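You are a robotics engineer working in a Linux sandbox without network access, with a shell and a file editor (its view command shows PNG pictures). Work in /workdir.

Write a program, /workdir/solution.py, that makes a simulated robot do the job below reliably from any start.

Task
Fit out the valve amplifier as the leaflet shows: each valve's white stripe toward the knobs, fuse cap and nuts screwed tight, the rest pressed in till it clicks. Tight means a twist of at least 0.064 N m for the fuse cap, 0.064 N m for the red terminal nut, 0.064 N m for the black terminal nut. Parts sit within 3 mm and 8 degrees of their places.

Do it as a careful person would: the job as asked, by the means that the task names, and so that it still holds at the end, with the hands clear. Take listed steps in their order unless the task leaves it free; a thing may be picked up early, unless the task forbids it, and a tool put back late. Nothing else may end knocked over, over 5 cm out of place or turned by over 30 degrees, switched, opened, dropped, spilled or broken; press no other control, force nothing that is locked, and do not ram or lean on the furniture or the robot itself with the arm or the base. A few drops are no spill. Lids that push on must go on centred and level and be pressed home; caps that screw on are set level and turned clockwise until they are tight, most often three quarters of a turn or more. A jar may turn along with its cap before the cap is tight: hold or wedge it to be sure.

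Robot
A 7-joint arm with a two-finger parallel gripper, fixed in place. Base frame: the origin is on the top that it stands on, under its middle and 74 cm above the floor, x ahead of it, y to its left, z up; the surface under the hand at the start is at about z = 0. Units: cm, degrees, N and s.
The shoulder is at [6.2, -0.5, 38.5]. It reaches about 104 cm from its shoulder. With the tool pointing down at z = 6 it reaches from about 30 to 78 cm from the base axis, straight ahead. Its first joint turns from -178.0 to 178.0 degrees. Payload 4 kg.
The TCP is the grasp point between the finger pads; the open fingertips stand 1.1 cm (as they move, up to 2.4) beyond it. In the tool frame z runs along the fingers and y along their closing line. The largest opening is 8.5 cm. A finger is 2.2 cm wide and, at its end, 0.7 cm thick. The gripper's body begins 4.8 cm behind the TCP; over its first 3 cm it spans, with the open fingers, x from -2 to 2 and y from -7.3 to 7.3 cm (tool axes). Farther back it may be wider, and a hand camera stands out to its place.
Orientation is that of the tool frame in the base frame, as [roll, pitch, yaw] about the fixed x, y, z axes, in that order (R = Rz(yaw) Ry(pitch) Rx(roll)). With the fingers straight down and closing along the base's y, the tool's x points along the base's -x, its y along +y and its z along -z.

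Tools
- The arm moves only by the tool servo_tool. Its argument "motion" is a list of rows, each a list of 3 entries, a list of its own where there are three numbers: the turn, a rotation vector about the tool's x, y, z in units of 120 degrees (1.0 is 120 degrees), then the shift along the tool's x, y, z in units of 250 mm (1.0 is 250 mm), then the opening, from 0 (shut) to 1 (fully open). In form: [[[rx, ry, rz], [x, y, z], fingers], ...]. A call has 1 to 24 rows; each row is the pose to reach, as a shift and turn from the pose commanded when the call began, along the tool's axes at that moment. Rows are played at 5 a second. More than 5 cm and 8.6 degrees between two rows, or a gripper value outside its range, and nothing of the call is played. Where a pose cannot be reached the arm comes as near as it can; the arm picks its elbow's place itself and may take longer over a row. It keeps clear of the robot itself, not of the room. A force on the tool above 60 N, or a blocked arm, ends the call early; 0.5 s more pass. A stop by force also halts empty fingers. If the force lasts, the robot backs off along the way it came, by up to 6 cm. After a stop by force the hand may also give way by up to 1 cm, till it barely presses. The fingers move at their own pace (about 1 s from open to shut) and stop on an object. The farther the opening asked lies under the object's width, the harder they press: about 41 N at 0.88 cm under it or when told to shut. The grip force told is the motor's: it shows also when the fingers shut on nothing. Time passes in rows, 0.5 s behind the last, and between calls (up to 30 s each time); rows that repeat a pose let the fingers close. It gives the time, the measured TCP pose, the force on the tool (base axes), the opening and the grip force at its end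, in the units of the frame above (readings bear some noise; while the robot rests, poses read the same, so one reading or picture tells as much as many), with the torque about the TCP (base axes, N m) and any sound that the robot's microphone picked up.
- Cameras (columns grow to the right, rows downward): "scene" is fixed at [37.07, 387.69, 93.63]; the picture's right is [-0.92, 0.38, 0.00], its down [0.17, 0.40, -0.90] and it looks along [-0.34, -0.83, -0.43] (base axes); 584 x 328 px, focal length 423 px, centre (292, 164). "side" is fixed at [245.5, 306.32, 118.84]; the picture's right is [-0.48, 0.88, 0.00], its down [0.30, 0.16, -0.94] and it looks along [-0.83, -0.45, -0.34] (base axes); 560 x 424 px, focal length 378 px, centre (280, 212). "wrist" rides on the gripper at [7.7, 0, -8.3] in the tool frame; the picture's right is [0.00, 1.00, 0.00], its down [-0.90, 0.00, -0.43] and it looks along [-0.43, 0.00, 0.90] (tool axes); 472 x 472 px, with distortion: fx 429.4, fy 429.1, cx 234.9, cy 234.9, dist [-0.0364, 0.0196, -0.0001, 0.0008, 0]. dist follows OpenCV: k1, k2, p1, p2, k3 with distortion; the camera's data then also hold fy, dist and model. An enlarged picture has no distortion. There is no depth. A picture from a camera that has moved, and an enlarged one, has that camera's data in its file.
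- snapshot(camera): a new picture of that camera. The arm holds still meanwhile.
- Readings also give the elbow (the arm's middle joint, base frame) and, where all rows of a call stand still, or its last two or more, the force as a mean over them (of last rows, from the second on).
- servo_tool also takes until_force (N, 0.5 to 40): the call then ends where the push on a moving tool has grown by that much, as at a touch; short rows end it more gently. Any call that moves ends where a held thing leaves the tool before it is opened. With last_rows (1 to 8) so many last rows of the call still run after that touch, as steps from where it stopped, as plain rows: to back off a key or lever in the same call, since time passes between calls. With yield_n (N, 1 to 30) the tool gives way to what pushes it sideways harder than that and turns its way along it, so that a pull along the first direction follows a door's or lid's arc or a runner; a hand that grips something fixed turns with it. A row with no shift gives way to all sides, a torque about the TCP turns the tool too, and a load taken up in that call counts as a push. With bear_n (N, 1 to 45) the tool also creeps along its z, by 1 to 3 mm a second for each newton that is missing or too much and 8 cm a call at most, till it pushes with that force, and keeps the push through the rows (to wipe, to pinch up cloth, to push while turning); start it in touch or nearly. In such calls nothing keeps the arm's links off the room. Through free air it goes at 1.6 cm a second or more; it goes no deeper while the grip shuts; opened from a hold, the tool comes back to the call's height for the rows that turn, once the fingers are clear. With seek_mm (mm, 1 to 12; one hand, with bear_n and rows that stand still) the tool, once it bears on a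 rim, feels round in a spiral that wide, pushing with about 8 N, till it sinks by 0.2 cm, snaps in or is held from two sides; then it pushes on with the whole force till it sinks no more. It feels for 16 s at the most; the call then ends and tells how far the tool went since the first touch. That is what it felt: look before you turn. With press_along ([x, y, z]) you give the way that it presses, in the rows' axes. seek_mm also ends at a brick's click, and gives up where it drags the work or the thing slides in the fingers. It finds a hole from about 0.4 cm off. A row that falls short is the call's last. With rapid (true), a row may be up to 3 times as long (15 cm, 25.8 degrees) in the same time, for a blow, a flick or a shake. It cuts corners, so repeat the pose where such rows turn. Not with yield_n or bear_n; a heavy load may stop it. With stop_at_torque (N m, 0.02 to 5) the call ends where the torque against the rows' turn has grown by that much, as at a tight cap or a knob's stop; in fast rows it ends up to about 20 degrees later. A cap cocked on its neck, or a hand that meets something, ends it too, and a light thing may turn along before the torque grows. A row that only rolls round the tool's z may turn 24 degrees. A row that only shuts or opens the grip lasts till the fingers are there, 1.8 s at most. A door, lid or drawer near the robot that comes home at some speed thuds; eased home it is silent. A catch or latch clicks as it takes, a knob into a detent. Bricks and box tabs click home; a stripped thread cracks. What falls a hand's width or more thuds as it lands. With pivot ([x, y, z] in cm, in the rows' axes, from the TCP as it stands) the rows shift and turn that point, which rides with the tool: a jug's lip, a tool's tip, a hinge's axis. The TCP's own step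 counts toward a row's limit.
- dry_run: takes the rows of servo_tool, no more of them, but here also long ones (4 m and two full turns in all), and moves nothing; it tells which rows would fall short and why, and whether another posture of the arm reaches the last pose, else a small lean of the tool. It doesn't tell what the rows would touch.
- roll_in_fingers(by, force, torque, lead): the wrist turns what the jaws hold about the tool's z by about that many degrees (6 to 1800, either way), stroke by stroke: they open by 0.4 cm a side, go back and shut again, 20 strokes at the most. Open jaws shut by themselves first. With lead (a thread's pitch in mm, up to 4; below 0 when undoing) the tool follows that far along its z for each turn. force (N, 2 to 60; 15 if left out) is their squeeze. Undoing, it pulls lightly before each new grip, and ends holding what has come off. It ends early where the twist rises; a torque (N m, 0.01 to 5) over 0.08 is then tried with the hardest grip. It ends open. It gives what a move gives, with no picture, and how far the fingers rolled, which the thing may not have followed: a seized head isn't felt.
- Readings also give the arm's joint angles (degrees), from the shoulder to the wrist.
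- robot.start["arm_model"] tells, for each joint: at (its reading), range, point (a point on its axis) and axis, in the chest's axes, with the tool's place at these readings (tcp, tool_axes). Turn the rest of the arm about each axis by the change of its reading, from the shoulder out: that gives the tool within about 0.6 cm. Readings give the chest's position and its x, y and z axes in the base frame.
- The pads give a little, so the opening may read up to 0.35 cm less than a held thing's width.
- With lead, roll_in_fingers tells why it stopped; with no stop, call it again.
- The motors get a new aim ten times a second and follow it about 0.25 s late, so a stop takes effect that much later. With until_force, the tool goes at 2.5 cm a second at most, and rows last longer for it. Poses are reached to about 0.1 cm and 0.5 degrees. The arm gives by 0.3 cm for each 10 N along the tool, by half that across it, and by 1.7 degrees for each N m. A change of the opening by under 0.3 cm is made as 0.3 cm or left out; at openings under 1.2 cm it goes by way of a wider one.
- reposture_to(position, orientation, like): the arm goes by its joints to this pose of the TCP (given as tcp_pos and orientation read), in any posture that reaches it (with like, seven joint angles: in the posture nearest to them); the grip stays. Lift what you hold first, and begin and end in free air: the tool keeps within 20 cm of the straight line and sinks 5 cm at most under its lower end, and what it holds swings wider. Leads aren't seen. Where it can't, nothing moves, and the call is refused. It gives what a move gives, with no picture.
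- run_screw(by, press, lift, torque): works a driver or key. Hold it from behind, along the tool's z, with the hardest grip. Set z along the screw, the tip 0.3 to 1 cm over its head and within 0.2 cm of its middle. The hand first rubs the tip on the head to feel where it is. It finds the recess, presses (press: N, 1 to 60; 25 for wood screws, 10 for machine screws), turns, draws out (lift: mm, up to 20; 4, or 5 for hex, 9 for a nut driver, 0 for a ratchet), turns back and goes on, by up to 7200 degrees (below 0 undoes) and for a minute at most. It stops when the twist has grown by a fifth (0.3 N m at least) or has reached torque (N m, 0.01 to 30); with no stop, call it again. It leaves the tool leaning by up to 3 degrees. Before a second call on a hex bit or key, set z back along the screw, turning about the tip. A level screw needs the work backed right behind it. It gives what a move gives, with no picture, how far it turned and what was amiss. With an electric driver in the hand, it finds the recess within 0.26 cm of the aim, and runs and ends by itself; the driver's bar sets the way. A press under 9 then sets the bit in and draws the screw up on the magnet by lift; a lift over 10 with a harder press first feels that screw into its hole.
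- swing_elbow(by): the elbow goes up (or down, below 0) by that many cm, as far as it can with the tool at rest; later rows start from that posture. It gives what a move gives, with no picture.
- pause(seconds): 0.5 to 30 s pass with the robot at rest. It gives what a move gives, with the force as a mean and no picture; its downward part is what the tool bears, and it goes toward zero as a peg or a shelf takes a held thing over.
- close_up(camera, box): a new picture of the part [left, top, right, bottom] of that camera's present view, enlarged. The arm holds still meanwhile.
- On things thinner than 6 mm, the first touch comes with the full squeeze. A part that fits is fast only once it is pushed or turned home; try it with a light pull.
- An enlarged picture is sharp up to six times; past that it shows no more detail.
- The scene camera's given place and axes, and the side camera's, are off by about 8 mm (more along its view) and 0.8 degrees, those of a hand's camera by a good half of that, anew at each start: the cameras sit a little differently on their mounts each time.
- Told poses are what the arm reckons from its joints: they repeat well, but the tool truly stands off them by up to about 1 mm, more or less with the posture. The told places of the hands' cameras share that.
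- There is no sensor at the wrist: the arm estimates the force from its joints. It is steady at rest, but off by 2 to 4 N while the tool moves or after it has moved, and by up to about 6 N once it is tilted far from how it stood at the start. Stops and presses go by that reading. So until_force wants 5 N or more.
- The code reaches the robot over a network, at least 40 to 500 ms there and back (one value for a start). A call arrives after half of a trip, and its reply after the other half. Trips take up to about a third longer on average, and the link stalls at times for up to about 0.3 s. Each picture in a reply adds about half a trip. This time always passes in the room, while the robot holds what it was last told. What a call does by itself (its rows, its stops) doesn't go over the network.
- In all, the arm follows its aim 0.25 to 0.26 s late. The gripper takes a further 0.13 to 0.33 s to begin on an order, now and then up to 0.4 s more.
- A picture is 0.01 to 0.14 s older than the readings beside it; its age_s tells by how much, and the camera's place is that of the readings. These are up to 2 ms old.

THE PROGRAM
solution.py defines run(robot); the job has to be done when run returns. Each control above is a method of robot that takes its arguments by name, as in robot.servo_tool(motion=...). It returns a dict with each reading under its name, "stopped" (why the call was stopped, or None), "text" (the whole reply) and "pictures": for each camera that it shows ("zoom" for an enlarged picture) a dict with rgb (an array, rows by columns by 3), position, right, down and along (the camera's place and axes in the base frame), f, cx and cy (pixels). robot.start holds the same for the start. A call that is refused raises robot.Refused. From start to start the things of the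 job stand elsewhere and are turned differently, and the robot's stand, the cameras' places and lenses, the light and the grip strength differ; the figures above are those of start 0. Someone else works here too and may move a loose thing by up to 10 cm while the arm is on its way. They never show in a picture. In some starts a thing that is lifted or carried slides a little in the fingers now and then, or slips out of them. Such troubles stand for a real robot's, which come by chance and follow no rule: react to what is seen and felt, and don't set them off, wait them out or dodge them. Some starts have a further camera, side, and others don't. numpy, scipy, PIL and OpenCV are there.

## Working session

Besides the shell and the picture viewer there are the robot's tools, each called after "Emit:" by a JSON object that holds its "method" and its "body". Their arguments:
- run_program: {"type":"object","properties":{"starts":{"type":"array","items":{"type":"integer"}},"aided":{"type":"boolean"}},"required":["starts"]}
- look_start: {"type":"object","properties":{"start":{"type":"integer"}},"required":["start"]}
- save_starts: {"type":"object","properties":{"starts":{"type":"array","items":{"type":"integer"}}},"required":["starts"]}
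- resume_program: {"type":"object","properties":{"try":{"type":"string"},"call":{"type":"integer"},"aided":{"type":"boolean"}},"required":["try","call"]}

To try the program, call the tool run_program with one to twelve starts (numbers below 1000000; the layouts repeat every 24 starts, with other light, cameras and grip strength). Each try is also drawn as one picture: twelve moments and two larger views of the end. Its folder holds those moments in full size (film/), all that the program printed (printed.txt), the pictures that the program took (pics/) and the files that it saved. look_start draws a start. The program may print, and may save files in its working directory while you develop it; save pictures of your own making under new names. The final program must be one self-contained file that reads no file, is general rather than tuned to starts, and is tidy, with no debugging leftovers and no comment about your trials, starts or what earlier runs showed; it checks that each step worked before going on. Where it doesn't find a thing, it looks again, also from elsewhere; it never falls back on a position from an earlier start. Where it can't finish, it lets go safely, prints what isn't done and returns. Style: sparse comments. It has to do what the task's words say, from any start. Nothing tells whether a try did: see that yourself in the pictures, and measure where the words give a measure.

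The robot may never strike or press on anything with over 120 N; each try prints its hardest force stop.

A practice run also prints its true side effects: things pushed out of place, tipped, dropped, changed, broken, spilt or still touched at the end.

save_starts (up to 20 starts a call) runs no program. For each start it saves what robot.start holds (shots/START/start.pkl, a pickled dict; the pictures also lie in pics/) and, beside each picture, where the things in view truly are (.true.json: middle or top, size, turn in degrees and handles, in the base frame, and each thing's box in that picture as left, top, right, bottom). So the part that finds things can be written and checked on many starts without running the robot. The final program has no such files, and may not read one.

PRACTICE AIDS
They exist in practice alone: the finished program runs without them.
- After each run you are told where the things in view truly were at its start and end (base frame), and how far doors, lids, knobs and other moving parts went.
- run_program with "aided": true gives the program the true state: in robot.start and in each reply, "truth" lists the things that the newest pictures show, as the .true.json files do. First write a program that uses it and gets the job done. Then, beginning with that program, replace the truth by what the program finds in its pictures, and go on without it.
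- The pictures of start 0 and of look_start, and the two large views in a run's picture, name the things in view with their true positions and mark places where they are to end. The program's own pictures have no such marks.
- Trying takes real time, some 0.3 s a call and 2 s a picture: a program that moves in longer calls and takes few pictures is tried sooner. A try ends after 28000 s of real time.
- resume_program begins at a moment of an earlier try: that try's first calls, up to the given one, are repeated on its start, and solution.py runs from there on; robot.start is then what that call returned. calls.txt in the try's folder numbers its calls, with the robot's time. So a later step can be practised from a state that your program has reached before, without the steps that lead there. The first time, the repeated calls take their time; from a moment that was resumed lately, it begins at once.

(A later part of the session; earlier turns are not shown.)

```bash
cd /workdir; cat src/30_view.py src/40_arm.py
```

```text
# ---------------------------------------------------------------- pictures

class View:
    """One undistorted picture of the wrist camera, with the tool's pose and opening at that moment."""

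    def __init__(self, picture, tool, opening, camera, mount):
        self.rgb, self.f, self.middle = picture["rgb"], picture["f"], np.array([picture["cx"], picture["cy"]])
        self.tool, self.opening, self.told, self.mount = tool, opening, tool @ camera, mount

    @property
    def pose(self):
        return self.told @ twist(self.mount)

    @property
    def eye(self):
        return self.pose[:3, 3]

    def blurred(self, sigma):
        return cv2.GaussianBlur(np.float32(self.rgb), (0, 0), sigma)

    @cached_property
    def soft(self):
        return np.sqrt(self.blurred(.7) + 8)

    def project(self, P, pose=None):
        L = apply(inv(self.pose if pose is None else pose), P)
        return L[..., :2] / np.maximum(L[..., 2:], .1) * self.f + self.middle

    def rays(self, uv):
        flat = (uv - self.middle) / self.f
        return np.concatenate([flat, np.ones_like(flat[..., :1])], -1) @ self.pose[:3, :3].T

    def onto(self, uv, z):
        d = self.rays(uv)
        return self.eye + d * ((z - self.eye[2]) / np.minimum(d[..., 2], -1e-3))[..., None]

    def holds(self, uv, margin=3):
        return ((uv > margin) & (uv < np.array(self.rgb.shape[1::-1]) - 1 - margin)).all(-1)

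    def scale(self, P):
        return self.f / norm(P - self.eye)

    def sample(self, image, uv):
        flat = uv.reshape(-1, 2).astype(np.float32)
        rows = np.resize(flat, (len(flat) // 512 + 1, 512, 2))
        got = cv2.remap(image, rows, None, cv2.INTER_LINEAR, borderMode=cv2.BORDER_REPLICATE)
        return got.reshape(-1, *image.shape[2:])[:len(flat)].reshape(uv.shape[:-1] + image.shape[2:])

    def hand(self):
        return Body(finger_solids(self.opening), self.tool)

    def shades(self):
        r, g, b = np.moveaxis(np.log(self.blurred(.8) + 6), -1, 0)
        return np.stack([g, r - g, g - b], -1)

    def weigh(self, wood):
        """Rates each pixel from -1 to 1 for each of the colours."""
        shades = self.shades() - wood
        plain = np.float32(norm(shades[..., 1:] / [.07, .1]) < 1) + np.float32(1e-4)
        small = cv2.resize(np.dstack([plain * shades[..., 0] * (plain > .5), plain]), None, fx=.125, fy=.125,
                           interpolation=cv2.INTER_AREA)
        small = cv2.GaussianBlur(small, (0, 0), 3 * self.f / self.eye[2] / 8)
        shades[..., 0] -= cv2.resize(small[..., 0] / small[..., 1], self.rgb.shape[1::-1])
        far = np.stack([np.min([(((shades - mean) / spread) ** 2).sum(-1) for mean, spread in np.float32(lights)], 0)
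                        for lights in SHADES.values()], -1)
        h, w = self.depth.shape
        down = unit(self.rays(lattice(np.arange(w), np.arange(h))[..., :2]))[..., 2]
        on_deck = np.abs(self.eye[2] + self.depth * down - DECK) < .15
        rival = np.minimum(np.where(on_deck, far[..., -2], far[..., -1]), 12)[..., None]
        self.evidence = np.clip(np.dstack([rival - far[..., :-1], 12 - far[..., -1]]) / 8, -1, 1).astype(np.float16)
        # Before a wall, the leaflet or the robot, a colourless pixel proves nothing.
        before = ((self.depth < 999) & ~on_deck)[..., None] & np.isin(COLOURS, ("grey", "black", "silver", "glass", "dark"))
        self.evidence[before] = np.minimum(self.evidence[before], 0)

    def silhouette(self, P, grow=0):
        mask = np.zeros(self.rgb.shape[:2], np.uint8)
        P = P[apply(inv(self.pose), P)[:, 2] > 1]
        if len(P) > 2:
            corners = cv2.convexHull(np.int32(self.project(P).round()))
            cv2.fillConvexPoly(mask, corners, 1)
            if grow:
                cv2.polylines(mask, [corners], True, 1, 2 * int(grow) + 1)
        return mask > 0

    def shut_out(self, bodies):
        """Notes how far the hand and the bodies are behind each pixel."""
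        h, w = self.rgb.shape[:2]
        rays = unit(self.rays(lattice(np.arange(1.5, w, 4), np.arange(1.5, h, 4))[..., :2]))
        coarse = np.full(rays.shape[:2], 999.)
        for body in bodies:
            back = inv(body.pose)
            for s in body.solids:
                if isinstance(s, Block):
                    coarse = np.minimum(coarse, s.hit(apply(back, self.eye), rays @ back[:3, :3].T))
        self.depth = cv2.resize(np.float32(coarse), (w, h), interpolation=cv2.INTER_NEAREST)
        for body in bodies:
            for s in body.solids:
                if isinstance(s, Round):
                    mask = self.silhouette(apply(body.pose, s.hull(1.5)), 1)
                    self.depth[mask] = np.minimum(self.depth[mask], norm(apply(body.pose, s.centre) - self.eye) - 1)
        for s in finger_solids(self.opening) + WRIST[:1]:
            self.depth[self.silhouette(apply(self.tool, s.hull(2)), self.f / 80)] = 0

    def read(self, P):
        """The row and column of each point, and whether it shows there."""
        uv = self.project(P)
        inside = self.holds(uv, 1)
        column, row = np.moveaxis(np.int32(uv * inside[..., None] + .5), -1, 0)
        return row, column, inside & (self.depth[row, column] > norm(P - self.eye) - .4)

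    def steps_across(self, uv, normal, reach):
        """Offsets and heights of the three sharpest colour steps along each normal."""
        t = np.arange(-np.ceil(reach) - 2, np.ceil(reach) + 2.1, .5)
        aside = normal[:, ::-1] * [-1, 1]
        line = uv[:, None] + t[:, None] * normal[:, None]
        colour = sum(self.sample(self.soft, line + k * aside[:, None]) for k in (-2, -1, 0, 1, 2)) / 5
        change = colour[:, 4:] - colour[:, :-4]
        g = norm(2 * change - change.mean(-1, keepdims=True))
        a, b, c = g[:, :-2], g[:, 1:-1], g[:, 2:]
        height = np.where((b > a) & (b >= c) & (b > .25), b, 0)
        place = t[3:-3] + .25 * (a - c) / np.minimum(a - 2 * b + c, -1e-6)
        best = np.argsort(-height, axis=1)[:, :3]
        return np.take_along_axis(place, best, 1), np.take_along_axis(height, best, 1)


def outline(view, solids, pose, others, step):
    """The visible edge points of the solids, in their own frame, with their places and normals in the picture."""
    eye = apply(inv(pose), view.eye)
    P, D = map(np.vstack, zip(*[s.edges(eye, step) for s in solids]))
    W = apply(pose, P)
    uv = view.project(W)
    seen = view.holds(uv)
    if seen.any():
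        seen[seen] = ~hidden(W[seen], view.eye, [Body(solids, pose), view.hand(), *others])
    along = unit(view.project(apply(pose, P + .01 * D)) - uv)
    return P[seen], uv[seen], along[seen, ::-1] * [1, -1]


def fit_edges(solids, pose, views, pivot, loose, reach, others=(), step=.2):
    """Moves pose till the solids' edges lie on edges in the views.

    loose tells how far it may shift along and turn about the axes of the frame pivot.
    Gives the pose and the share of the visible edge that was met.
    """
    x, loose = np.zeros(6), np.asarray(loose, float)
    own = inv(pivot) @ pose
    share = 0.
    for width in np.geomspace(reach, .06, 4):
        now, found = pivot @ twist(x) @ own, []
        for view in views:
            P, uv, normal = outline(view, solids, now, others, step)
            if len(P):
                px = view.scale(now[:3, 3])
                found.append((view, P, uv, normal, px, *view.steps_across(uv, normal, max(2, 1.5 * width * px))))
        if sum(len(f[1]) for f in found) < 8:
            return pose, 0.
        for tight in (1, .8, .65, .5):
            poses = pivot @ np.array([twist(x + d) for d in np.vstack([np.zeros(6), np.eye(6) * 1e-3])]) @ own
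            H, g, met = np.diag(1 / loose ** 2), -x / loose ** 2, []
            for view, P, uv, normal, px, place, height in found:
                moved = ((view.project(apply(poses, P)) - uv) * normal).sum(-1) / px
                miss = place / px - moved[0][:, None]
                sigma = max(width * tight, .6 / px)
                w = np.minimum(height, 2.5) * np.exp(-.5 * (miss / sigma) ** 2)
                w /= w.sum(1, keepdims=True) + .3
                J = (moved[1:] - moved[0]) * 1e3
                H += (J * w.sum(1)) @ J.T / (4 * sigma ** 2)
                g += J @ (w * miss).sum(1) / (4 * sigma ** 2)
                met.append(((np.abs(miss) < max(.05, 1 / px)) & (height > .4)).any(1))
            x = x + np.linalg.solve(H, g)
            share = np.hstack(met).mean()
    return pivot @ twist(x) @ own, share


# ---------------------------------------------------------------- the arm

def raised(T, height):
    return frame(np.multiply.outer(height, EZ)) @ T


def between(A, B, steps):
    """Poses in even steps from A (left out) to B, along a straight line."""
    D = inv(A) @ B
    way = np.r_[D[:3, 3], rotvec(D[:3, :3])]
    return [A @ twist(way * k / steps) for k in range(1, steps + 1)]


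class Arm:
    def __init__(self, start):
        model = start["arm_model"]
        chest = frame(start["chest position"], np.array(start["chest axes"]).T)
        self.zero, (self.low, self.high) = np.array(model["at"]), np.array(model["range"]).T
        self.points, self.axes = apply(chest, model["point"]), unit(model["axis"] @ chest[:3, :3].T)
        self.tool = chest @ frame(model["tcp"], Rotation.from_matrix(np.array(model["tool_axes"]).T).as_matrix())
        self.shoulder = np.array([*self.points[0, :2], self.points[1, 2]])
        self.lengths = norm(np.diff([*self.points[1::2], self.tool[:3, 3]], axis=0))

    def forward(self, q):
        """The tool's pose, and a point and the direction of each joint's axis."""
        R, t, points, axes = np.tile(np.eye(3), (len(q), 1, 1)), 0, [], []
        for point, axis, change in zip(self.points, self.axes, (q - self.zero).T):
            points.append(R @ point + t)
            axes.append(R @ axis)
            R = R @ rot(axis, change)
            t = points[-1] - R @ point
        return frame(t, R) @ self.tool, np.stack(points, 1), np.stack(axes, 1)

    def follow(self, q, T):
        """The postures that reach T from q with the least change, and whether they are within the limits."""
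        for last in (False, False, False, True):
            now, points, axes = self.forward(q)
            D = T[..., :3, :3] @ np.swapaxes(now[:, :3, :3], 1, 2)
            miss = np.hstack([(T[..., :3, 3] - now[:, :3, 3]) / 30, (D - np.swapaxes(D, 1, 2))[:, [2, 0, 1], [1, 2, 0]] / 2])
            if last:
                return q, (norm(miss) < .005) & (self.slack(q) > 0)
            J = np.concatenate([np.cross(axes, now[:, None, :3, 3] - points) / 30, axes], 2)
            q = q + np.degrees(J @ np.linalg.solve(np.swapaxes(J, 1, 2) @ J + 5e-4 * np.eye(6), miss[..., None]))[..., 0]

    def slack(self, q):
        return (np.minimum(q - self.low, self.high - q) - [8, 4, 8, 2, 8, 4, 8]).min(-1)

    def postures(self, T):
        """Postures for the tool poses T, with the index of the pose that each one reaches."""
        upper, fore, hand = self.lengths
        k, swivel = (a.ravel() for a in np.meshgrid(np.arange(len(T)), np.radians(np.arange(-60, 61, 15))))
        wrist = T[k, :3, 3] - hand * T[k, :3, 2] - self.shoulder
        c = np.clip((upper ** 2 + norm(wrist) ** 2 - fore ** 2) / (2 * upper * norm(wrist)), -1, 1)[:, None]
        out = unit(wrist)
        up = unit(EZ - out * out[:, 2:])
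        a = c * out + np.sqrt(1 - c * c) * (np.cos(swivel)[:, None] * up + np.sin(swivel)[:, None] * np.cross(up, out))
        q1, q2 = heading(a), angle(a, EZ)
        M = rot(EZ, q1) @ rot(EY, q2)
        b = np.einsum("nji,nj->ni", M, wrist - upper * a)
        q3, q4 = -heading(b), angle(b, EZ)
        N = np.swapaxes(M @ rot(EZ, -q3) @ rot(EY, q4), 1, 2) @ T[k, :3, :3] @ np.diag([-1, -1, 1])
        q = np.stack([q1, q2, q3, q4, -heading(N[:, :, 2]), angle(N[:, :, 2], EZ), -heading(N[:, 2] * [-1, 1, 1])], 1)
        q = np.vstack([q, q * [1, -1, 1, 1, 1, 1, 1] + [180, 0, 180, 0, 0, 0, 0]])
        q = wrap(np.vstack([q, q * [1, 1, 1, 1, 1, -1, 1] + [0, 0, 0, 0, 180, 0, 180]]))
        keep = (self.slack(q) > -2) & np.tile(np.abs(c[:, 0]) < 1, 4)
        k = np.tile(k, 4)[keep]
        q, good = self.follow(q[keep], T[k])
        return k[good], q[good]

    def strain(self, q):
        """Grows with a low elbow and with joints near their limits."""
        _, points, _ = self.forward(q)
        out = unit(points[:, 5] - self.shoulder)
        elbow = points[:, 3] - self.shoulder
        swivel = angle(elbow - out * (elbow * out).sum(1)[:, None], EZ - out * out[:, 2:])
        return (swivel / 45) ** 2 + np.maximum(0, 1 - self.slack(q) / 12) ** 2

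    def balls(self, q):
        """The tool's pose, and balls that hold the links."""
        T, points, axes = self.forward(q)
        elbow, wrist = points[:, 3], points[:, 5]
        middles = [elbow + t * (end - elbow) for end, ts in ((wrist, (.2, .4, .6, .8)), (self.shoulder, (.2, .38, .56))) for t in ts]
        middles += [points[:, j] + side * 3.2 * axes[:, j] for j in (3, 5) for side in (-1, 1)]
        return T, np.stack(middles, 1), np.array([6.] * 7 + [7.] * 2 + [6.] * 2)


class Driver:
    """Moves the robot about the world without touching it."""

    def __init__(self, robot, world):
        self.robot, self.world, self.arm = robot, world, Arm(robot.start)
        self.note(robot.start)
        self.asked, self.held, self.heard = self.opening, None, ""
        self.mount, self.dice, self.whim = np.zeros(6), np.random.default_rng(0), 0
        picture = robot.start["pictures"]["wrist"]
        axes = Rotation.from_matrix(np.array([picture["right"], picture["down"], picture["along"]]).T).as_matrix()
        self.camera = inv(self.tool) @ frame(picture["position"], axes)
        self.first = View(picture, self.tool, self.opening, self.camera, self.mount)

    def note(self, reply):
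        self.tool = frame(reply["tcp_pos"], Rotation.from_euler("xyz", reply["orientation"], degrees=True).as_matrix())
        self.q, self.opening = np.array(reply["joint angles"], float), reply["opening"]
        self.force, self.torque = np.array(reply["contact_force"]), np.array(reply["ft_torque"])

    def call(self, control, **arguments):
        try:
            return getattr(self.robot, control)(**arguments)
        except self.robot.Refused as refusal:
            raise Blocked(str(refusal)) from None

    def check(self, reply, feeling=False):
        self.note(reply)
        self.heard += str(reply.get("heard") or "")
        if self.held and (self.opening < self.asked + .25 < self.held.width or "left the tool" in str(reply["stopped"])):
            lost, self.held = self.held, None
            if lost.seat:
                self.world.parts.append(lost)
            else:
                self.world.tumbled.add(lost.kind)
                self.world.fallen = lost.kind, self.tool[:3, 3] * [1, 1, 0]
            raise Trouble(f"the {lost.kind.name} slipped out")
        if reply["stopped"] and not feeling and "was asked" not in reply["stopped"]:
            raise Trouble(reply["stopped"])
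        return bool(reply["stopped"])

    def motion(self, poses, opening):
        return [[(rotvec(D[:3, :3]) / 120).tolist(), (D[:3, 3] / 25).tolist(), float(np.clip(opening / OPEN, 0, 1))]
                for D in inv(self.tool) @ np.array(poses)]

    def rows(self, poses, **options):
        """Plays poses as steps from the measured pose. Tells whether a stop that was asked for ended the call."""
        return self.check(self.call("servo_tool", motion=self.motion(poses, self.asked), **options), "seek_mm" in options)

    def line(self, T, step=3.5, **options):
        D = inv(self.tool) @ T
        count = int(max(norm(D[:3, 3]) / step, norm(rotvec(D[:3, :3])) / 7)) + 1
        return self.rows(between(self.tool, T, min(count, 23)) + [T], **options)

    def settle(self, T):
        for _ in range(3):
            self.line(T)
            D = inv(self.tool) @ T
            if norm(D[:3, 3]) < .05 and norm(rotvec(D[:3, :3])) < .3:
                return

    def grip(self, opening):
        self.asked = opening
        self.rows([self.tool] * 2)

    def load(self, opening=None):
        """Points on the hand and on what it holds, and the room that they need."""
        P, margins = hand_balls(round(opening or self.opening, 1))
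        held = apply(self.held.grasp, self.held.kind.hull) if self.held else P[:0]
        return np.vstack([P, held]), np.r_[margins, np.full(len(held), .3)]

    def room(self, q, opening=None):
        """The spare room round the arm, the hand and what it holds, in each of the postures."""
        T, middles, radii = self.arm.balls(q)
        P, margins = self.load(opening)
        return np.minimum(self.world.room(middles, radii), self.world.room(apply(T, P), margins))

    def rise(self, clear):
        """Goes straight up, as far as the arm can, till all that is on the hand is above the height clear."""
        q, height = self.q[None], 0
        for step in np.arange(1, clear - apply(self.tool, self.load()[0])[:, 2].min() + 1):
            q, good = self.arm.follow(q, raised(self.tool, step))
            if step > 2 and not (good[0] and self.world.room(*self.arm.balls(q)[1:])[0] > -.5):
                break
            height = step
        if height:
            self.line(raised(self.tool, height))

    def routes(self, goal, free):
        """Ways to goal as lists of postures: straight, then over the top, then along two trees grown at random."""
        yield [self.q, goal]
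        ends = np.array([self.q, goal])
        for height in (5, 10, 18):
            high, good = self.arm.follow(ends, raised(self.arm.forward(ends)[0], height / 2))
            high, good = self.arm.follow(high, raised(self.arm.forward(ends)[0], height))
            yield from ([self.q, *via, goal] for via in (high[:1], high[1:], high) if good.all())
        trees = [[self.q]], [[goal]]
        for n in range(300):
            near, far = trees[n % 2], trees[1 - n % 2]
            path = near[self.dice.integers(len(near))]
            step = path[-1] + self.dice.normal(0, self.dice.uniform(4, 25), 7) + unit(far[0][0] - path[-1]) * 15
            if self.arm.slack(step) > 0 and free(path[-1], step):
                near.append(path + [step])
                other = min(far, key=lambda p: norm(p[-1] - step))
                if free(step, other[-1]):
                    yield (near[-1] + other[::-1])[::1 - n % 2 * 2]

    def route(self, goal):
        ends = np.array([self.q, goal])
        tight, floor = self.room(ends) - .3, min(20, self.arm.forward(ends)[0][:, 2, 3].min()) - 1.5
        if tight[1] < -.8:
            return None

        def free(a, b):
            q = spaced(a, b, 2.)
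            need = np.minimum(1.5, (tight + .03 * norm(q[:, None] - ends)).min(1))
            return self.arm.forward(q)[0][:, 2, 3].min() > floor and all(
                (self.room(q[k::4]) > need[k::4]).all() for k in range(min(4, len(q))))

        for path in self.routes(goal, free):
            if all(map(free, path, path[1:])):
                for k in range(len(path) - 2, 0, -1):
                    if len(path) > 4 and free(path[k - 1], path[k + 1]):
                        del path[k]
                return path[1:]

    def swing(self, goal):
        """Goes straight in joint space, in pieces that bend little."""
        T = self.arm.forward(np.linspace(self.q, goal, 15))[0]
        P, far = T[:, :3, 3], np.abs(goal - self.q).max()
        if norm(P - np.linspace(P[0], P[-1], 15)).max() < 12 and P[:, 2].min() > min(P[0, 2], P[-1, 2]) - 3:
            try:
                if far > .5:
                    self.check(self.call("reposture_to", position=P[-1].tolist(), orientation=euler(T[-1, :3, :3]), like=goal.tolist()))
                return
            except Blocked:
                if far < 15:
                    if "in reach" not in self.call("dry_run", motion=self.motion(T[1:], self.asked))["text"]:
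                        raise
                    self.rows(T[1:])
                    return
        self.swing((self.q + goal) / 2)
        self.swing(goal)

    def travel(self, goals):
        """Goes to the first of the postures that can be reached and gives its index."""
        for k, goal in enumerate(goals[:6]):
            with suppress(Blocked):
                if stops := self.route(goal):
                    for stop in stops:
                        self.swing(stop)
                    return k
        raise Trouble("no free way there")

    def effort(self, q):
        return self.arm.strain(q) + np.abs(q - self.q) @ [1, 1, 1, 1, .5, .7, .4] / 150

    def picture(self, point=None, span=None):
        """A picture of the whole view, or enlarged to span cm round point."""
        size = np.array(self.first.rgb.shape[1::-1])
        half, middle = size / 2, size / 2
        if point is not None:
            pose = self.tool @ self.camera
            half = np.clip(span / 2 * self.first.f / norm(point - pose[:3, 3]), size / 10, half)
            middle = np.clip(self.first.project(point, pose), half, size - half)
        reply = self.call("close_up", camera="wrist", box=[*(middle - half).tolist(), *(middle + half).tolist()])
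        return View(reply["pictures"]["zoom"], self.tool, self.opening, self.camera, self.mount)

    def aim(self, point, distance, ways, costs=0., rolled=False):
        """Puts the camera at that distance from point, in one of the ways (unit vectors), and gives the way taken."""
        if not self.held and self.asked < OPEN and self.room(self.q[None], OPEN)[0] > 0:
            self.grip(OPEN)
        right = unit(np.cross(ways, [1, .01, .01]))
        axes = np.stack([right, np.cross(right, ways), -ways], -1)
        eyes = frame(point + distance * ways, axes)[:, None] @ turn(EZ, np.arange(0, 360, 30))
        tools = eyes.reshape(-1, 4, 4) @ inv(self.camera)
        P, margins = self.load()
        roomy = np.nonzero(self.world.room(apply(tools, P[::9]), margins[::9]) > 1)[0]
        k, q = self.arm.postures(tools[roomy])
        k = roomy[k]
        cost = self.effort(q) + 3 * rolled * (angle(tools[k, :3, 1], self.tool[:3, 1]) < 70)
        k //= 12
        patch = np.vstack([point, point + circle(2, 0, 4)])
        blind = np.array([hidden(patch, point + distance * w, self.world.bodies(loose=False)) @ [20, 4, 4, 4, 4] for w in ways])
        order = np.argsort(cost + (costs + blind)[k])
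        for batch in np.array_split(order, len(order) // 24 + 1):
            free = batch[self.room(q[batch]) > 1] if len(batch) else batch
            if len(free):
                return ways[k[free[self.travel(q[free])]]]
        raise Trouble("no place to look from")
```

```bash
cd /workdir; cat src/50_world.py src/60_find.py src/62_look.py
```

```text
# ---------------------------------------------------------------- the bench

CELL = .4


class Clutter:
    """Low things on the bench that are no parts, as a map of cells."""
    HEIGHT = 1.7

    def __init__(self, cells):
        self.cells, self.taken = cells, np.zeros(cells.shape[:2], bool)
        self.origin, self.axes = cells[0, 0], np.array([cells[1, 0], cells[0, 1]]) - cells[0, 0]
        self.mark(self.taken, self.taken)

    def mark(self, where, taken):
        self.taken = cv2.morphologyEx(np.uint8(np.where(where, taken, self.taken)), cv2.MORPH_OPEN, np.ones((2, 2))) > 0
        self.gap = np.minimum(distance_transform_edt(~self.taken) - distance_transform_edt(self.taken), 40) * CELL - CELL / 2

    def distance(self, P):
        at = (P - self.origin) @ self.axes.T / CELL ** 2
        aside = map_coordinates(self.gap, np.moveaxis(at, -1, 0), order=1, mode="nearest")
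        above = P[..., 2] - self.HEIGHT
        return np.minimum(np.maximum(aside, above), 0) + np.hypot(np.maximum(aside, 0), np.maximum(above, 0))


class World:
    """What is known to stand on the bench. Till the amplifier is found, all of it counts as tall.

    tumbled holds the kinds of part that may lie any way up, fallen the kind and place of one not yet found again.
    """

    def __init__(self):
        self.amp = self.leaflet = self.holder = self.clutter = self.wood = self.cells = self.open_bench = None
        self.walls, self.parts, self.explored = Body([Block((14, -100, 0), (100, 100, 24))]), [], False
        self.tumbled, self.fallen = set(), None

    def furnish(self, amp):
        self.amp, self.leaflet = Body(CHASSIS, amp), Body(LEAFLET, amp @ frame((0, 27.35, 0)))
        self.fence(42, 37)

    def fence(self, right, back):
        """The walls, and the end of the bench where other work lies."""
        amp = self.amp.pose
        self.walls = Body([Block((right, -150, 0), (right + 20, 150, 200)), Block((-150, back, 0), (150, back + 20, 200)),
                           Block((-150, -50, 0), (-62, back, 28))], amp)
        self.cells = apply(amp, lattice(np.arange(-58, 50, CELL), np.arange(-40, 45, CELL))) * [1, 1, 0]
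        self.open_bench = (self.fixed(self.cells + .3 * EZ) > .3) & (STAND.distance(self.cells + 8.5 * EZ) > -1)
        self.clutter = Clutter(self.cells)

    def bodies(self, loose=True):
        fixed = [b for b in (STAND, self.walls, self.amp, self.leaflet, self.holder) if b]
        return fixed + [p for p in self.parts if loose or p.seat]

    def distance(self, P, reach, skip=None, floor=True):
        d = np.minimum(P[..., 2] - (0 if self.explored else 11) if floor else np.full(P.shape[:-1], np.inf), reach)
        low, high = np.array([(P[..., k].min(initial=999), P[..., k].max(initial=-999)) for k in range(3)]).T
        for body in self.bodies():
            middle = apply(body.pose, body.centre)
            if body is not skip and norm(np.clip(middle, low, high) - middle) < norm(body.extent) + reach:
                d = np.minimum(d, body.distance(P, reach))
        return d

    def fixed(self, P):
        return np.min([b.distance(P) for b in self.bodies(loose=False) if b is not self.holder], 0)

    def levels(self, P):
        """The height of the top that a thing would rest on at each of the places."""
        tops = ((self.amp, DECK), (self.holder, 1.6))
        return sum(z * (body.distance(P * [1, 1, 0] + EZ / 2) < 0) for body, z in tops if body)

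    def room(self, P, margins, skip=None):
        return (self.distance(P, np.max(margins) + 2, skip) - margins).min(-1)

    def at(self, x, y, z=0.):
        return apply(self.amp.pose, (x, y, z))


def slanted(slant, headings):
    """Unit vectors that lean from straight up toward the headings."""
    return np.atleast_2d(rot(EZ, headings) @ rot(EY, slant) @ EZ)


def from_above(slant=15):
    ways = np.vstack([EZ, slanted(slant, np.arange(0, 360, 60)), slanted(2 * slant, np.arange(0, 360, 45))])
    return ways, angle(ways, EZ) / 12


def spot_amplifier(view):
    """The likeliest poses of the amplifier, by the pattern of light and dark on its top."""
    P = lattice(np.arange(-19, 19.1, .5), np.arange(-12, 12.1, .5), DECK - .1)
    pattern = np.full(P.shape[:2], .4, np.float32)
    for solid, shade in zip(CHASSIS, [.65] + [.3] * 2 + [.85] * 5 + [.45] * 2 + [.15]):
        pattern[solid.distance(P + .15 * EZ * (solid is not CHASSIS[0])) < 0] = shade
    pattern = cv2.GaussianBlur(pattern, (0, 0), 1)
    P = lattice(np.arange(-50, 50, .5), np.arange(-50, 50, .5), 6.5)
    blue, middle, found = view.blurred(2)[..., 2], view.onto(view.middle, 0), []
    for yaw in range(0, 360, 3):
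        T = frame(middle, rot(EZ, yaw))
        uv = view.project(apply(T, P))
        flat = np.where(view.holds(uv), view.sample(blue, uv), np.median(blue))
        match = cv2.matchTemplate(flat + np.float32(np.indices(flat.shape).sum(0) % 2 * 6), pattern, cv2.TM_CCOEFF_NORMED)
        _, best, _, (x, y) = cv2.minMaxLoc(match)
        found.append((best, T @ frame(P[y + 24, x + 38] * [1, 1, 0])))
    return [T for _, T in sorted(found, key=lambda f: -f[0])[:4]]


def socket_marks(view, amp, reach):
    """The middles of the free sockets, in the amplifier's frame and as their holes show in the picture."""
    marks = []
    for holes in HOLES.reshape(-1, 4, 3):
        P = apply(amp, holes)
        uv, px = view.project(P), view.scale(P[0])
        if view.holds(uv, (reach + .5) * px).all() and not hidden(P, view.eye, [view.hand()]).any():
            grey = np.log(np.float32(view.rgb).mean(-1) + 10)
            dark = cv2.GaussianBlur(grey, (0, 0), .4 * px) - cv2.GaussianBlur(grey, (0, 0), .13 * px)
            shift = np.zeros(2)
            for span in (reach * px, .1 * px):
                shifts = shift + lattice(*[np.linspace(-span, span, 31)] * 2)[..., :2].reshape(-1, 2)
                depth = view.sample(dark, uv + shifts[:, None])
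                best = (depth.mean(1) + depth.min(1)).argmax() if span > .1 * px else depth.mean(1).argmax()
                shift = shifts[best]
            if depth[best].min() > .08:
                marks.append((holes.mean(0), view.project(P.mean(0)) + shift))
    return marks


def find_amplifier(drive):
    """Its pose, and the view that shows it."""
    for x, y in ((33, 3), (45, 22), (40, -15), (55, 0), (22, 32)):
        drive.aim(np.array([x, y, 6.]), 55, *from_above())
        view = drive.picture()
        for pose in spot_amplifier(view):
            pose, share = fit_edges(CHASSIS, pose, [view], pose, [2, 2, .01, .01, .01, 4], 1.2, step=.4)
            if share > .4 and len(socket_marks(view, pose, .4)) >= 2:
                return pose, view
    raise Trouble("the amplifier isn't in sight")


def fit_mount(amp, mount, views, reach):
    """How the camera sits on its mount, and the amplifier's pose, that agree best with the sockets in the views."""
    shots = [(view, *map(np.array, zip(*marks))) for view in views if (marks := socket_marks(view, amp, reach))]

    def posed(x):
        return amp @ twist([*x[6:9], 0, 0, x[9]])

    def misses(x):
        out = [x[:6] / [.4, .4, .7, .5, .5, .5], x[6:10] / 2, [posed(x)[2, 3] / .04], x[10:] / .04]
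        for (view, P, uv), sag in zip(shots, x[10:].reshape(-1, 3)):
            W = apply(posed(x), P) + sag
            out.append((view.project(W, view.told @ twist(x[:6])) - uv).ravel() / view.scale(W[0]) / .015)
        return np.hstack(out)

    x = least_squares(misses, np.r_[mount, np.zeros(4 + 3 * len(shots))], loss="soft_l1", f_scale=2).x
    return posed(x), x[:6], len(shots)


def calibrate(drive, views):
    amp = drive.world.amp
    for x, distance, slant, way in ((0, 30, 0, 0), (-3, 28, 30, 200), (0, 22, 20, 70), (6, 20, 8, 180),
                                    (-3, 18, 5, 0), (-5, 21, 25, 250), (-7, 19, 25, 180)):
        amp.pose, drive.mount[:], _ = fit_mount(amp.pose, drive.mount, views, 1.5 if len(views) < 4 else .6)
        ways = slanted(slant, way + heading(amp.pose[:3, 0]) + np.array([0, 30, -30, 60, -60]))
        with suppress(Trouble):
            drive.aim(drive.world.at(x, -.4, 7), distance, ways, np.arange(5) * .2, rolled=True)
            views.append(drive.picture())
    for reach in (.6, .3):
        amp.pose, drive.mount[:], used = fit_mount(amp.pose, drive.mount, views, reach)
    if used < 4:
        raise Trouble("the sockets aren't in sight")


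def survey(drive, slant=0):
    """Pictures of the whole bench: from above, or aslant, which shows upright parts best."""
    if slant:
        places = [(-34, 12, 44), (-38, 0, 40), (-28, -16, 42), (30, 18, 42), (28, -6, 40)]
        ways = slanted(slant, np.arange(0, 360, 30))
        costs = angle(ways, -drive.world.amp.pose[:3, 1]) / 60
    else:
        places = [(4, 12, 42), (28, 22, 40), (32, 4, 36), (31, -17, 36), (12, -9, 36), (-8, -18, 38), (-27, -23, 40),
                  (-46, -16, 40), (-27, -2, 38), (-49, 4, 38), (-45, 23, 40), (-26, 23, 40), (-12, 13, 32)]
        ways, costs = from_above()
    views = []
    for x, y, distance in places:
        with suppress(Trouble):
            drive.aim(drive.world.at(x, y, 2), distance - 2, ways, costs)
            views.append(drive.picture())
    return views
# ---------------------------------------------------------------- finding the parts

def wood_shade(views, world):
    P = apply(world.amp.pose, lattice(np.arange(-50, 40.), np.arange(-30, 34.)).reshape(-1, 3))
    seen = []
    for view in views:
        view.shut_out(world.bodies())
        row, column, shows = view.read(P)
        seen.append(view.shades()[row[shows], column[shows]])
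    return np.median(np.vstack(seen), 0)


def rating(views, P):
    """The evidence for each colour at the points, as a mean over the views that show them, and how many do."""
    total, count = np.zeros(P.shape[:-1] + (len(COLOURS),)), np.zeros(P.shape[:-1])
    for view in views:
        row, column, shows = view.read(P)
        total[shows] += view.evidence[row[shows], column[shows]]
        count += shows
    return total / np.maximum(count, 1)[..., None], count


def likeness(skin, poses, views):
    """How well the colours of a skin show at each of the poses, from -1 to 1."""
    total, weight = np.zeros(len(poses)), np.full(len(poses), skin.weights.sum() / 30)
    middles = apply(poses, skin.middle)
    for view in views:
        near = view.holds(view.project(middles), -2 * view.scale(middles)[:, None])
        if near.any():
            W = apply(poses[near], skin.points)
            N, back = skin.normals @ np.swapaxes(poses[near, :3, :3], 1, 2), unit(view.eye - W)
            facing = (N * back).sum(-1)
            row, column, shows = view.read(W)
            w = skin.weights * np.maximum(facing - .3, 0) * shows
            if skin.shiny:
                w *= np.where(2 * facing * N[..., 2] < back[..., 2], .03, 1)
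            total[near] += (w * view.evidence[row, column, skin.paint]).sum(1)
            weight[near] += w.sum(1)
    return total / weight


def climb(skin, pose, views, step, swing):
    """Shifts and turns pose on the bench till the skin shows best; swing is degrees for each cm of step."""
    moves = np.array([twist([x, y, 0, 0, 0, 0]) for x in (0, -1, 1) for y in (0, -1, 1)])
    while step > .1:
        pivot = frame(apply(pose, skin.middle))
        spins = turn(EZ, step * swing * np.array([0, -1, 1] if swing else [0]))
        tries = (pivot @ frame(step * moves[:, None, :3, 3]) @ spins @ inv(pivot) @ pose).reshape(-1, 4, 4)
        scores = likeness(skin, tries, views)
        best = scores.argmax()
        if scores[best] < scores[0] + .003:
            step /= 2
        pose = tries[best]
    return pose, scores[best]


def candidates(kind, tilt, cells, views, world):
    """Likely poses of a part that stands (tilt 0 or 180) or lies (90) on one of the cells."""
    rest = kind.rest(tilt)
    colours = [kind.solids[0].colour] if tilt == 90 else kind.colours
    key = apply(rest, kind.solids[0].centre if tilt == 90 else EZ * kind.height * (.15 if tilt else .85))
    cells = cells[::2, ::2] if kind.radius > 1.4 else cells
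    cells = cells[rating(views, cells + EZ * key[2])[0][..., [COLOURS.index(c) for c in colours]].max(-1) > .1]
    spins = np.arange(0, 360, 20) if tilt == 90 else np.arange(0, 1 if kind.round else 90, 15)
    poses = (frame(cells)[:, None] @ turn(EZ, spins) @ rest).reshape(-1, 4, 4)
    if len(poses):
        poses = poses[world.fixed(apply(poses, np.outer([.2, .5, .8], EZ * kind.height))).min(1) > .3 * kind.radius]
    scores = np.hstack([likeness(kind.skin, some, views) for some in np.array_split(poses, len(poses) // 1500 + 1)])
    found = []
    while len(found) < 6 and len(poses) and scores.max() > -.1:
        pose = poses[scores.argmax()]
        found.append(Part(kind, *climb(kind.skin, pose, views, .5, 12 * (len(spins) > 1))))
        scores[norm(apply(poses, kind.solids[0].centre) - apply(pose, kind.solids[0].centre)) < 1.6 * kind.radius] = -1
    return [p for p in found if world.fixed(apply(p.pose, kind.hull)).min() > -.8]


def explain(views, body):
    for view in views:
        for s in body.solids:
            view.evidence[view.silhouette(apply(body.pose, s.hull(.8)), .12 * view.scale(body.pose[:3, 3]))] = -.01


def detect(views, seen, world, known):
    """The parts on the cells seen. The one that explains the most goes first and hides its pixels from the rest."""
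    def judge(part):
        part.score = likeness(part.kind.skin, part.pose[None], views)[0] + .2 * (part in known) + .2 * part.checked

    def places(kind):
        bench = np.where((seen & world.open_bench)[..., None], world.cells, -1000)
        if kind not in world.tumbled:
            return [] if kind is FUSE else product((0, 90) if kind.round and kind.height > 4 else (0,), [bench])
        tops = np.where((seen & (world.levels(world.cells) > 0))[..., None], world.cells + world.levels(world.cells)[..., None] * EZ, -1000)
        return product((90,) if kind is FUSE else (0, 90) if kind.keyed else (0, 90, 180) if kind.round else (0,), [bench, tops])

    parts = []
    for tall in (True, False):
        found = [part for kind in KINDS if (kind.height > 4) == tall
                 for tilt, cells in places(kind) for part in candidates(kind, tilt, cells, views, world)]
        found += [p for p in known if (p.kind.height > 4) == tall]
        for p in found:
            judge(p)
        while found := [p for p in found if p.score > .3]:
            best = max(found, key=lambda p: p.score * p.kind.skin.area ** .25)
            parts.append(best)
            explain(views, best)
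            found = [p for p in found if p is not best and best.distance(apply(p.pose, p.kind.hull)).min() > -.5]
            for p in found:
                if norm(p.middle - best.middle) < 20:
                    judge(p)
    return parts


def find_fixtures(world, views):
    """Places the walls, the leaflet and the valve holder, which stand round the amplifier."""
    amp = world.amp.pose
    ends = []
    for strip in (lattice(np.arange(-15, 30.), np.arange(30, 70, .5))[..., [1, 0, 2]],
                  lattice(np.arange(-50, -25.), np.arange(25, 65, .5))):
        rates, count = rating(views, apply(amp, strip))
        wooden = np.where(count > 0, rates[..., -1], -.2).mean(1)
        ends.append(strip[np.cumsum(wooden).argmax(), 0])
    world.fence(ends[0][0], ends[1][1])
    pose = world.leaflet.pose
    tries = [fit_edges(LEAFLET[:1], pose @ frame((x, y, 0)), views, pose, [1.5, 1.5, .01, .01, .01, 3], .8, step=.7)
             for x in (0, -2, 2) for y in (0, -1.5)]
    world.leaflet.pose = max(tries, key=lambda t: t[1])[0]


def find_holder(world, views):
    """Finds the holder by its pits, which are dark spots in wood."""
    dark, count = np.zeros((2, *world.open_bench.shape))
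    for view in views:
        grey, px = view.shades()[..., 0], view.f / view.eye[2]
        row, column, shows = view.read(world.cells + 1.6 * EZ)
        dark += shows * (cv2.GaussianBlur(grey, (0, 0), 1.5 * px) - cv2.GaussianBlur(grey, (0, 0), .4 * px))[row, column]
        count += shows
    wooden = cv2.blur(np.float32(rating(views, world.cells + 1.6 * EZ)[0][..., -1] > 0), (11, 11))
    dark = np.sqrt(np.maximum(dark, 0) / np.maximum(count, 1)) * world.open_bench * (wooden > .5)
    best = 0, None
    for yaw in range(-60, 61, 3):
        shifts = np.int32((PITS @ rot(EZ, yaw).T / CELL).round())
        score = sum(np.roll(dark, (-y, -x), (0, 1)) for x, y, _ in shifts)
        if score.max() > best[0]:
            best = score.max(), frame(world.cells.reshape(-1, 3)[score.argmax()], world.amp.pose[:3, :3] @ rot(EZ, yaw))
    if best[0] > 1.2:
        pose, share = fit_edges(HOLDER, best[1], views, best[1], [.6, .6, .003, .01, .01, 3], .6, world.parts, .4)
        if share > .25:
            world.holder = Body(HOLDER, pose)
            if FUSE not in world.tumbled and not any(p.kind is FUSE for p in world.parts):
                world.parts.append(Part(FUSE, pose @ frame(FUSE_PIT), 1))


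def rate(world, views):
    for view in views:
        view.shut_out([body for body in world.bodies(loose=False) if body is not world.holder])
        view.weigh(world.wood)
    explain(views, Body(CHASSIS[1:], world.amp.pose))
    if world.holder:
        explain(views, Body(HOLDER[1:], world.holder.pose))


def rescan(world, views, middle, radius):
    """Brings the loose parts and the clutter round middle up to date."""
    rate(world, views)
    known = [p for p in world.parts if not p.seat and (p.kind is not FUSE or p.lying) and norm((p.middle - middle)[:2]) < radius
             and rating(views, p.middle[None] + EZ * p.kind.radius)[1][0]]
    world.parts = [p for p in world.parts if p not in known]
    for part in world.parts:
        explain(views, part)
    seen = (rating(views, world.cells + EZ)[1] > 0) & (norm(world.cells - middle * [1, 1, 0]) < radius + 5)
    found = detect(views, seen, world, known)
    world.parts += [f for f in found if all(p.distance(f.middle[None])[0] > .3 for p in world.parts)]
    world.clutter.mark(seen & world.open_bench, rating(views, world.cells + .8 * EZ)[0][..., -1] < -.3)
# ---------------------------------------------------------------- close looks

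def refit(world, part, views, shift, lift, tip):
    """Fits the part's edges; it may shift along the bench, lift from it and tip by about so much."""
    loose = [shift, shift, lift, tip, tip, .01 if part.kind.round and not part.lying else 12 * shift]
    others = [b for b in world.bodies() if b is not part and b is not world.walls and b.distance(part.middle[None], 15) < 15]
    others = [b for b in others if not isinstance(b, Part) or norm(b.middle - part.middle) > 1]
    pivot, step = frame(part.middle), np.clip(part.kind.radius / 8, .08, .25)
    part.pose, share = fit_edges(part.solids, part.pose, views, pivot, loose, min(shift, .6 * part.kind.radius), others, step)
    return share


def measure(world, part, views):
    """Fits the part freely and then, if it seems to rest on a level top, as resting there."""
    kind = part.kind
    share = refit(world, part, views, .5, .5, 3 if kind.height > 4 and kind.round or kind in world.tumbled else .01)
    rest = Part(kind, part.levelled())
    level = min((0, .4, 1.6, DECK) if kind.keyed and not part.lying else (0, 1.6, DECK), key=lambda z: abs(z - rest.bottom))
    if abs(level - rest.bottom) < .3 and norm(rotvec(rest.pose[:3, :3].T @ part.pose[:3, :3])) < (3 if kind.height > 4 else 8):
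        part.pose = raised(rest.pose, level - rest.bottom)
        share = refit(world, part, views, .15, .02, .5 if kind.keyed and part.lying else .01)
    return share


def look_at(drive, point, along=None):
    """Views of a place from above and aslant, the second along a line if one is given."""
    ways = slanted(50, np.arange(0, 360, 15))
    costs = 0 if along is None else (90 - np.abs(angle(ways * [1, 1, 0], along) - 90)) / 8
    ways, costs = np.vstack([ways, unit(ways + .45 * EZ)]), np.r_[costs + np.zeros(24), costs + np.full(24, 2)]
    views = []
    for options in (from_above(), (ways, costs)):
        with suppress(Trouble):
            drive.aim(point, 24, *options)
            views.append(drive.picture(point, 19))
    if not views:
        raise Trouble("no place to look from")
    rescan(drive.world, views, point, 5)
    return views


def hollowness(kind, pose, view):
    """Over 1 if the end that is the part's bottom in that pose shows a dark hollow."""
    ring = circle(1, 0, 24)
    ring = ring * kind.radius if kind.round else ring / np.abs(ring).max(1)[:, None] * kind.solids[0].half[0]
    grey = np.log(view.blurred(.8)[..., 1] + 6)
    hollow, rim = (view.sample(grey, view.project(apply(pose, ring * share))) for share in kind.mouth[:2])
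    return (np.median(rim) - np.percentile(hollow, 35)) / kind.mouth[2]


def find_mouth(drive, part, views):
    """Looks for the open end of a part, from more sides if need be, and makes that its bottom."""
    middle = frame(EZ * part.kind.height / 2)
    turns = [turn(EY, 0), turn(EY, 180)] + [turn(axis, a) for axis in (EX, EY) for a in (90, -90) if not part.kind.round]
    poses = [part.pose @ middle @ T @ inv(middle) for T in turns]
    for _ in range(4):
        facing = [[v for v in views if unit(v.eye - T[:3, 3]) @ T[:3, 2] < -.35] for T in poses]
        depths = [np.mean([hollowness(part.kind, T, v) for v in some] or [0]) for T, some in zip(poses, facing)]
        unseen = [T for T, some in zip(poses, facing) if not some]
        note_mouth(part, depths, len(unseen))
        if max(depths) > 1 or len(unseen) < 2:
            part.pose = unseen[0] if max(depths) <= 1 and unseen else poses[np.argmax(depths)]
            return
        ways = np.vstack([slanted(slant, np.arange(0, 360, 15)) for slant in (35, 55)])
        drive.aim(part.middle, 24, ways, -4 * sum(np.clip(-ways @ T[:3, 2], .3, .55) / .25 for T in unseen))
        views.append(drive.picture(part.middle, 19))
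    raise Trouble(f"the open end of the {part.kind.name} isn't in sight")


def stripe_angle(part, view):
    """Where round its axis a valve's stripe shows, as a turn from where it is thought to be."""
    turns = np.arange(-180, 180.)
    out = rot(EZ, turns) @ -EY
    P = apply(part.pose, out[:, None] * (part.solids[0].r[0] + .02) + np.outer(np.linspace(1.5, 3.2, 9), EZ))
    white = np.median(np.log(view.sample(np.float32(view.rgb), view.project(P))[..., :2].min(-1) + 10), 1)
    facing = angle(out, apply(inv(part.pose), view.eye) * [1, 1, 0])
    core = np.mean([np.roll(white, k) for k in range(-3, 4)], 0)
    rise = np.where(facing < 62, core - np.maximum(np.roll(core, 13), np.roll(core, -13)), 0)
    if rise.max() > .3:
        near = (rise.argmax() + np.arange(-13, 14)) % 360
        weights = np.clip(white[near] - (core[near[13]] - .6 * rise.max()), 0, .3 * rise.max())
        return turns[near[13]] + np.average(np.arange(-13, 14), weights=weights), facing[near[13]]


def find_stripe(drive, part, views):
    """Walks round an upright valve till its stripe shows from the front, and turns its frame to match."""
    base, headings = apply(part.pose, 2.4 * EZ), np.arange(0, 360, 15)
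    view, seen, hint = views[-1], [], None
    for _ in range(6):
        seen.append(heading(view.eye - base))
        copy = Part(part.kind, part.pose)
        refit(drive.world, copy, [view], .1, .05, .01)
        if found := stripe_angle(copy, view):
            part.pose = part.pose @ turn(EZ, found[0])
            if found[1] < (25 if hint is None else 45):
                part.keyed = True
                return
            hint = heading(-part.pose[:3, 1])
        if hint is None:
            costs = -np.minimum(np.abs(wrap(headings[:, None] - seen)).min(1), 110) / 15
        else:
            costs = np.abs(wrap(headings - hint)) / 8
        ways = np.vstack([slanted(55, headings), slanted(40, headings)])
        others = [p for p in drive.world.parts if p is not part]
        costs = np.r_[costs, costs + 1.5] + [20 * hidden(base[None], base + 22 * way, others)[0] for way in ways]
        try:
            drive.aim(base, 22, ways, costs)
        except Trouble:
            return
        view = drive.picture(part.middle, part.kind.height + 2)


def likeliest(world, part, views, any_way_up):
    """The best fit among the parts and poses that look much the same from afar, and the share of its edges met."""
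    rivals = []
    for kind in filter(None, (part.kind, LOOKALIKES.get(part.kind))):
        poses = [part.pose]
        if any_way_up and (kind.height < 3 or not kind.round):
            foot = frame(part.middle * [1, 1, 0] + EZ * world.levels(part.middle[None]))
            yaws = np.arange(0, 180, 30) if kind.round else heading(part.pose[:3, 2 * part.lying]) + np.array([0, 90])
            poses += [foot @ turn(EZ, yaw) @ kind.rest(tilt) for tilt, yaw in [(0, yaws[0]), *product([90], yaws)]]
        rivals += [Part(kind, T @ turn(EZ, spin), part.score) for T in poses for spin in ((0,) if kind.round else (0, 90))]
    shares = [measure(world, rival, views) for rival in rivals]
    return rivals[np.argmax(shares)], max(shares)


def examine(drive, guess, kind):
    """Looks closely where a part of that kind is thought to be and gives what is there, or None."""
    world, tumbled = drive.world, bool({kind, LOOKALIKES.get(kind)} & drive.world.tumbled)
    views = look_at(drive, guess.middle, guess.pose[:3, 2] if kind.mouth and guess.lying else None)
    near = [p for p in world.parts if not p.seat and p.kind in (kind, LOOKALIKES.get(kind)) and norm(p.middle - guess.middle) < 3]
    part = min(near, key=lambda p: norm(p.middle - guess.middle), default=guess)
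    if near:
        world.parts.remove(part)
    elif any(p.distance(guess.middle[None])[0] < 0 for p in world.parts):
        return None
    part, share = likeliest(world, part, views, tumbled)
    if share < (.3 if near else .55):
        return None
    world.parts.append(part)
    if kind is SHIELD or kind.mouth and tumbled:
        find_mouth(drive, part, views)
        part.pose = likeliest(world, part, views, False)[0].pose
    part.checked = True
    if kind.keyed and part.tilt < 10:
        find_stripe(drive, part, views)
    return part


def follow_amplifier(drive):
    """Finds the amplifier again, with all that is fitted to it."""
    world, pose = drive.world, drive.world.amp.pose
    for distance, reach in ((50, 1.2), (30, .5)):
        drive.aim(apply(pose, DECK * EZ), distance, *from_above())
        view = drive.picture()
        pose, share = max((fit_edges(CHASSIS, seed, [view], seed, np.multiply([2, 2, .001, .01, .01, 4], reach), reach, step=.4)
                           for seed in [pose, *spot_amplifier(view)]), key=lambda found: found[1])
    if share > .25:
        for part in world.parts:
            if part.seat:
                part.pose = pose @ inv(world.amp.pose) @ part.pose
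        world.amp.pose = pose


def sight_amplifier(drive):
    """The amplifier's pose as it shows from here, which takes in the arm's error in this posture."""
    world, view = drive.world, drive.picture()
    others = [p for p in world.parts if p.seat] + [STAND, drive.held]
    pivot = frame(drive.held.middle * [1, 1, 0] + DECK * EZ)
    pose, share = fit_edges(CHASSIS, world.amp.pose, [view], pivot, [.1, .1, .03, .01, .01, .1], .3, others)
    if share < .25:
        raise Shifted("the amplifier isn't where it was")
    return pose
```

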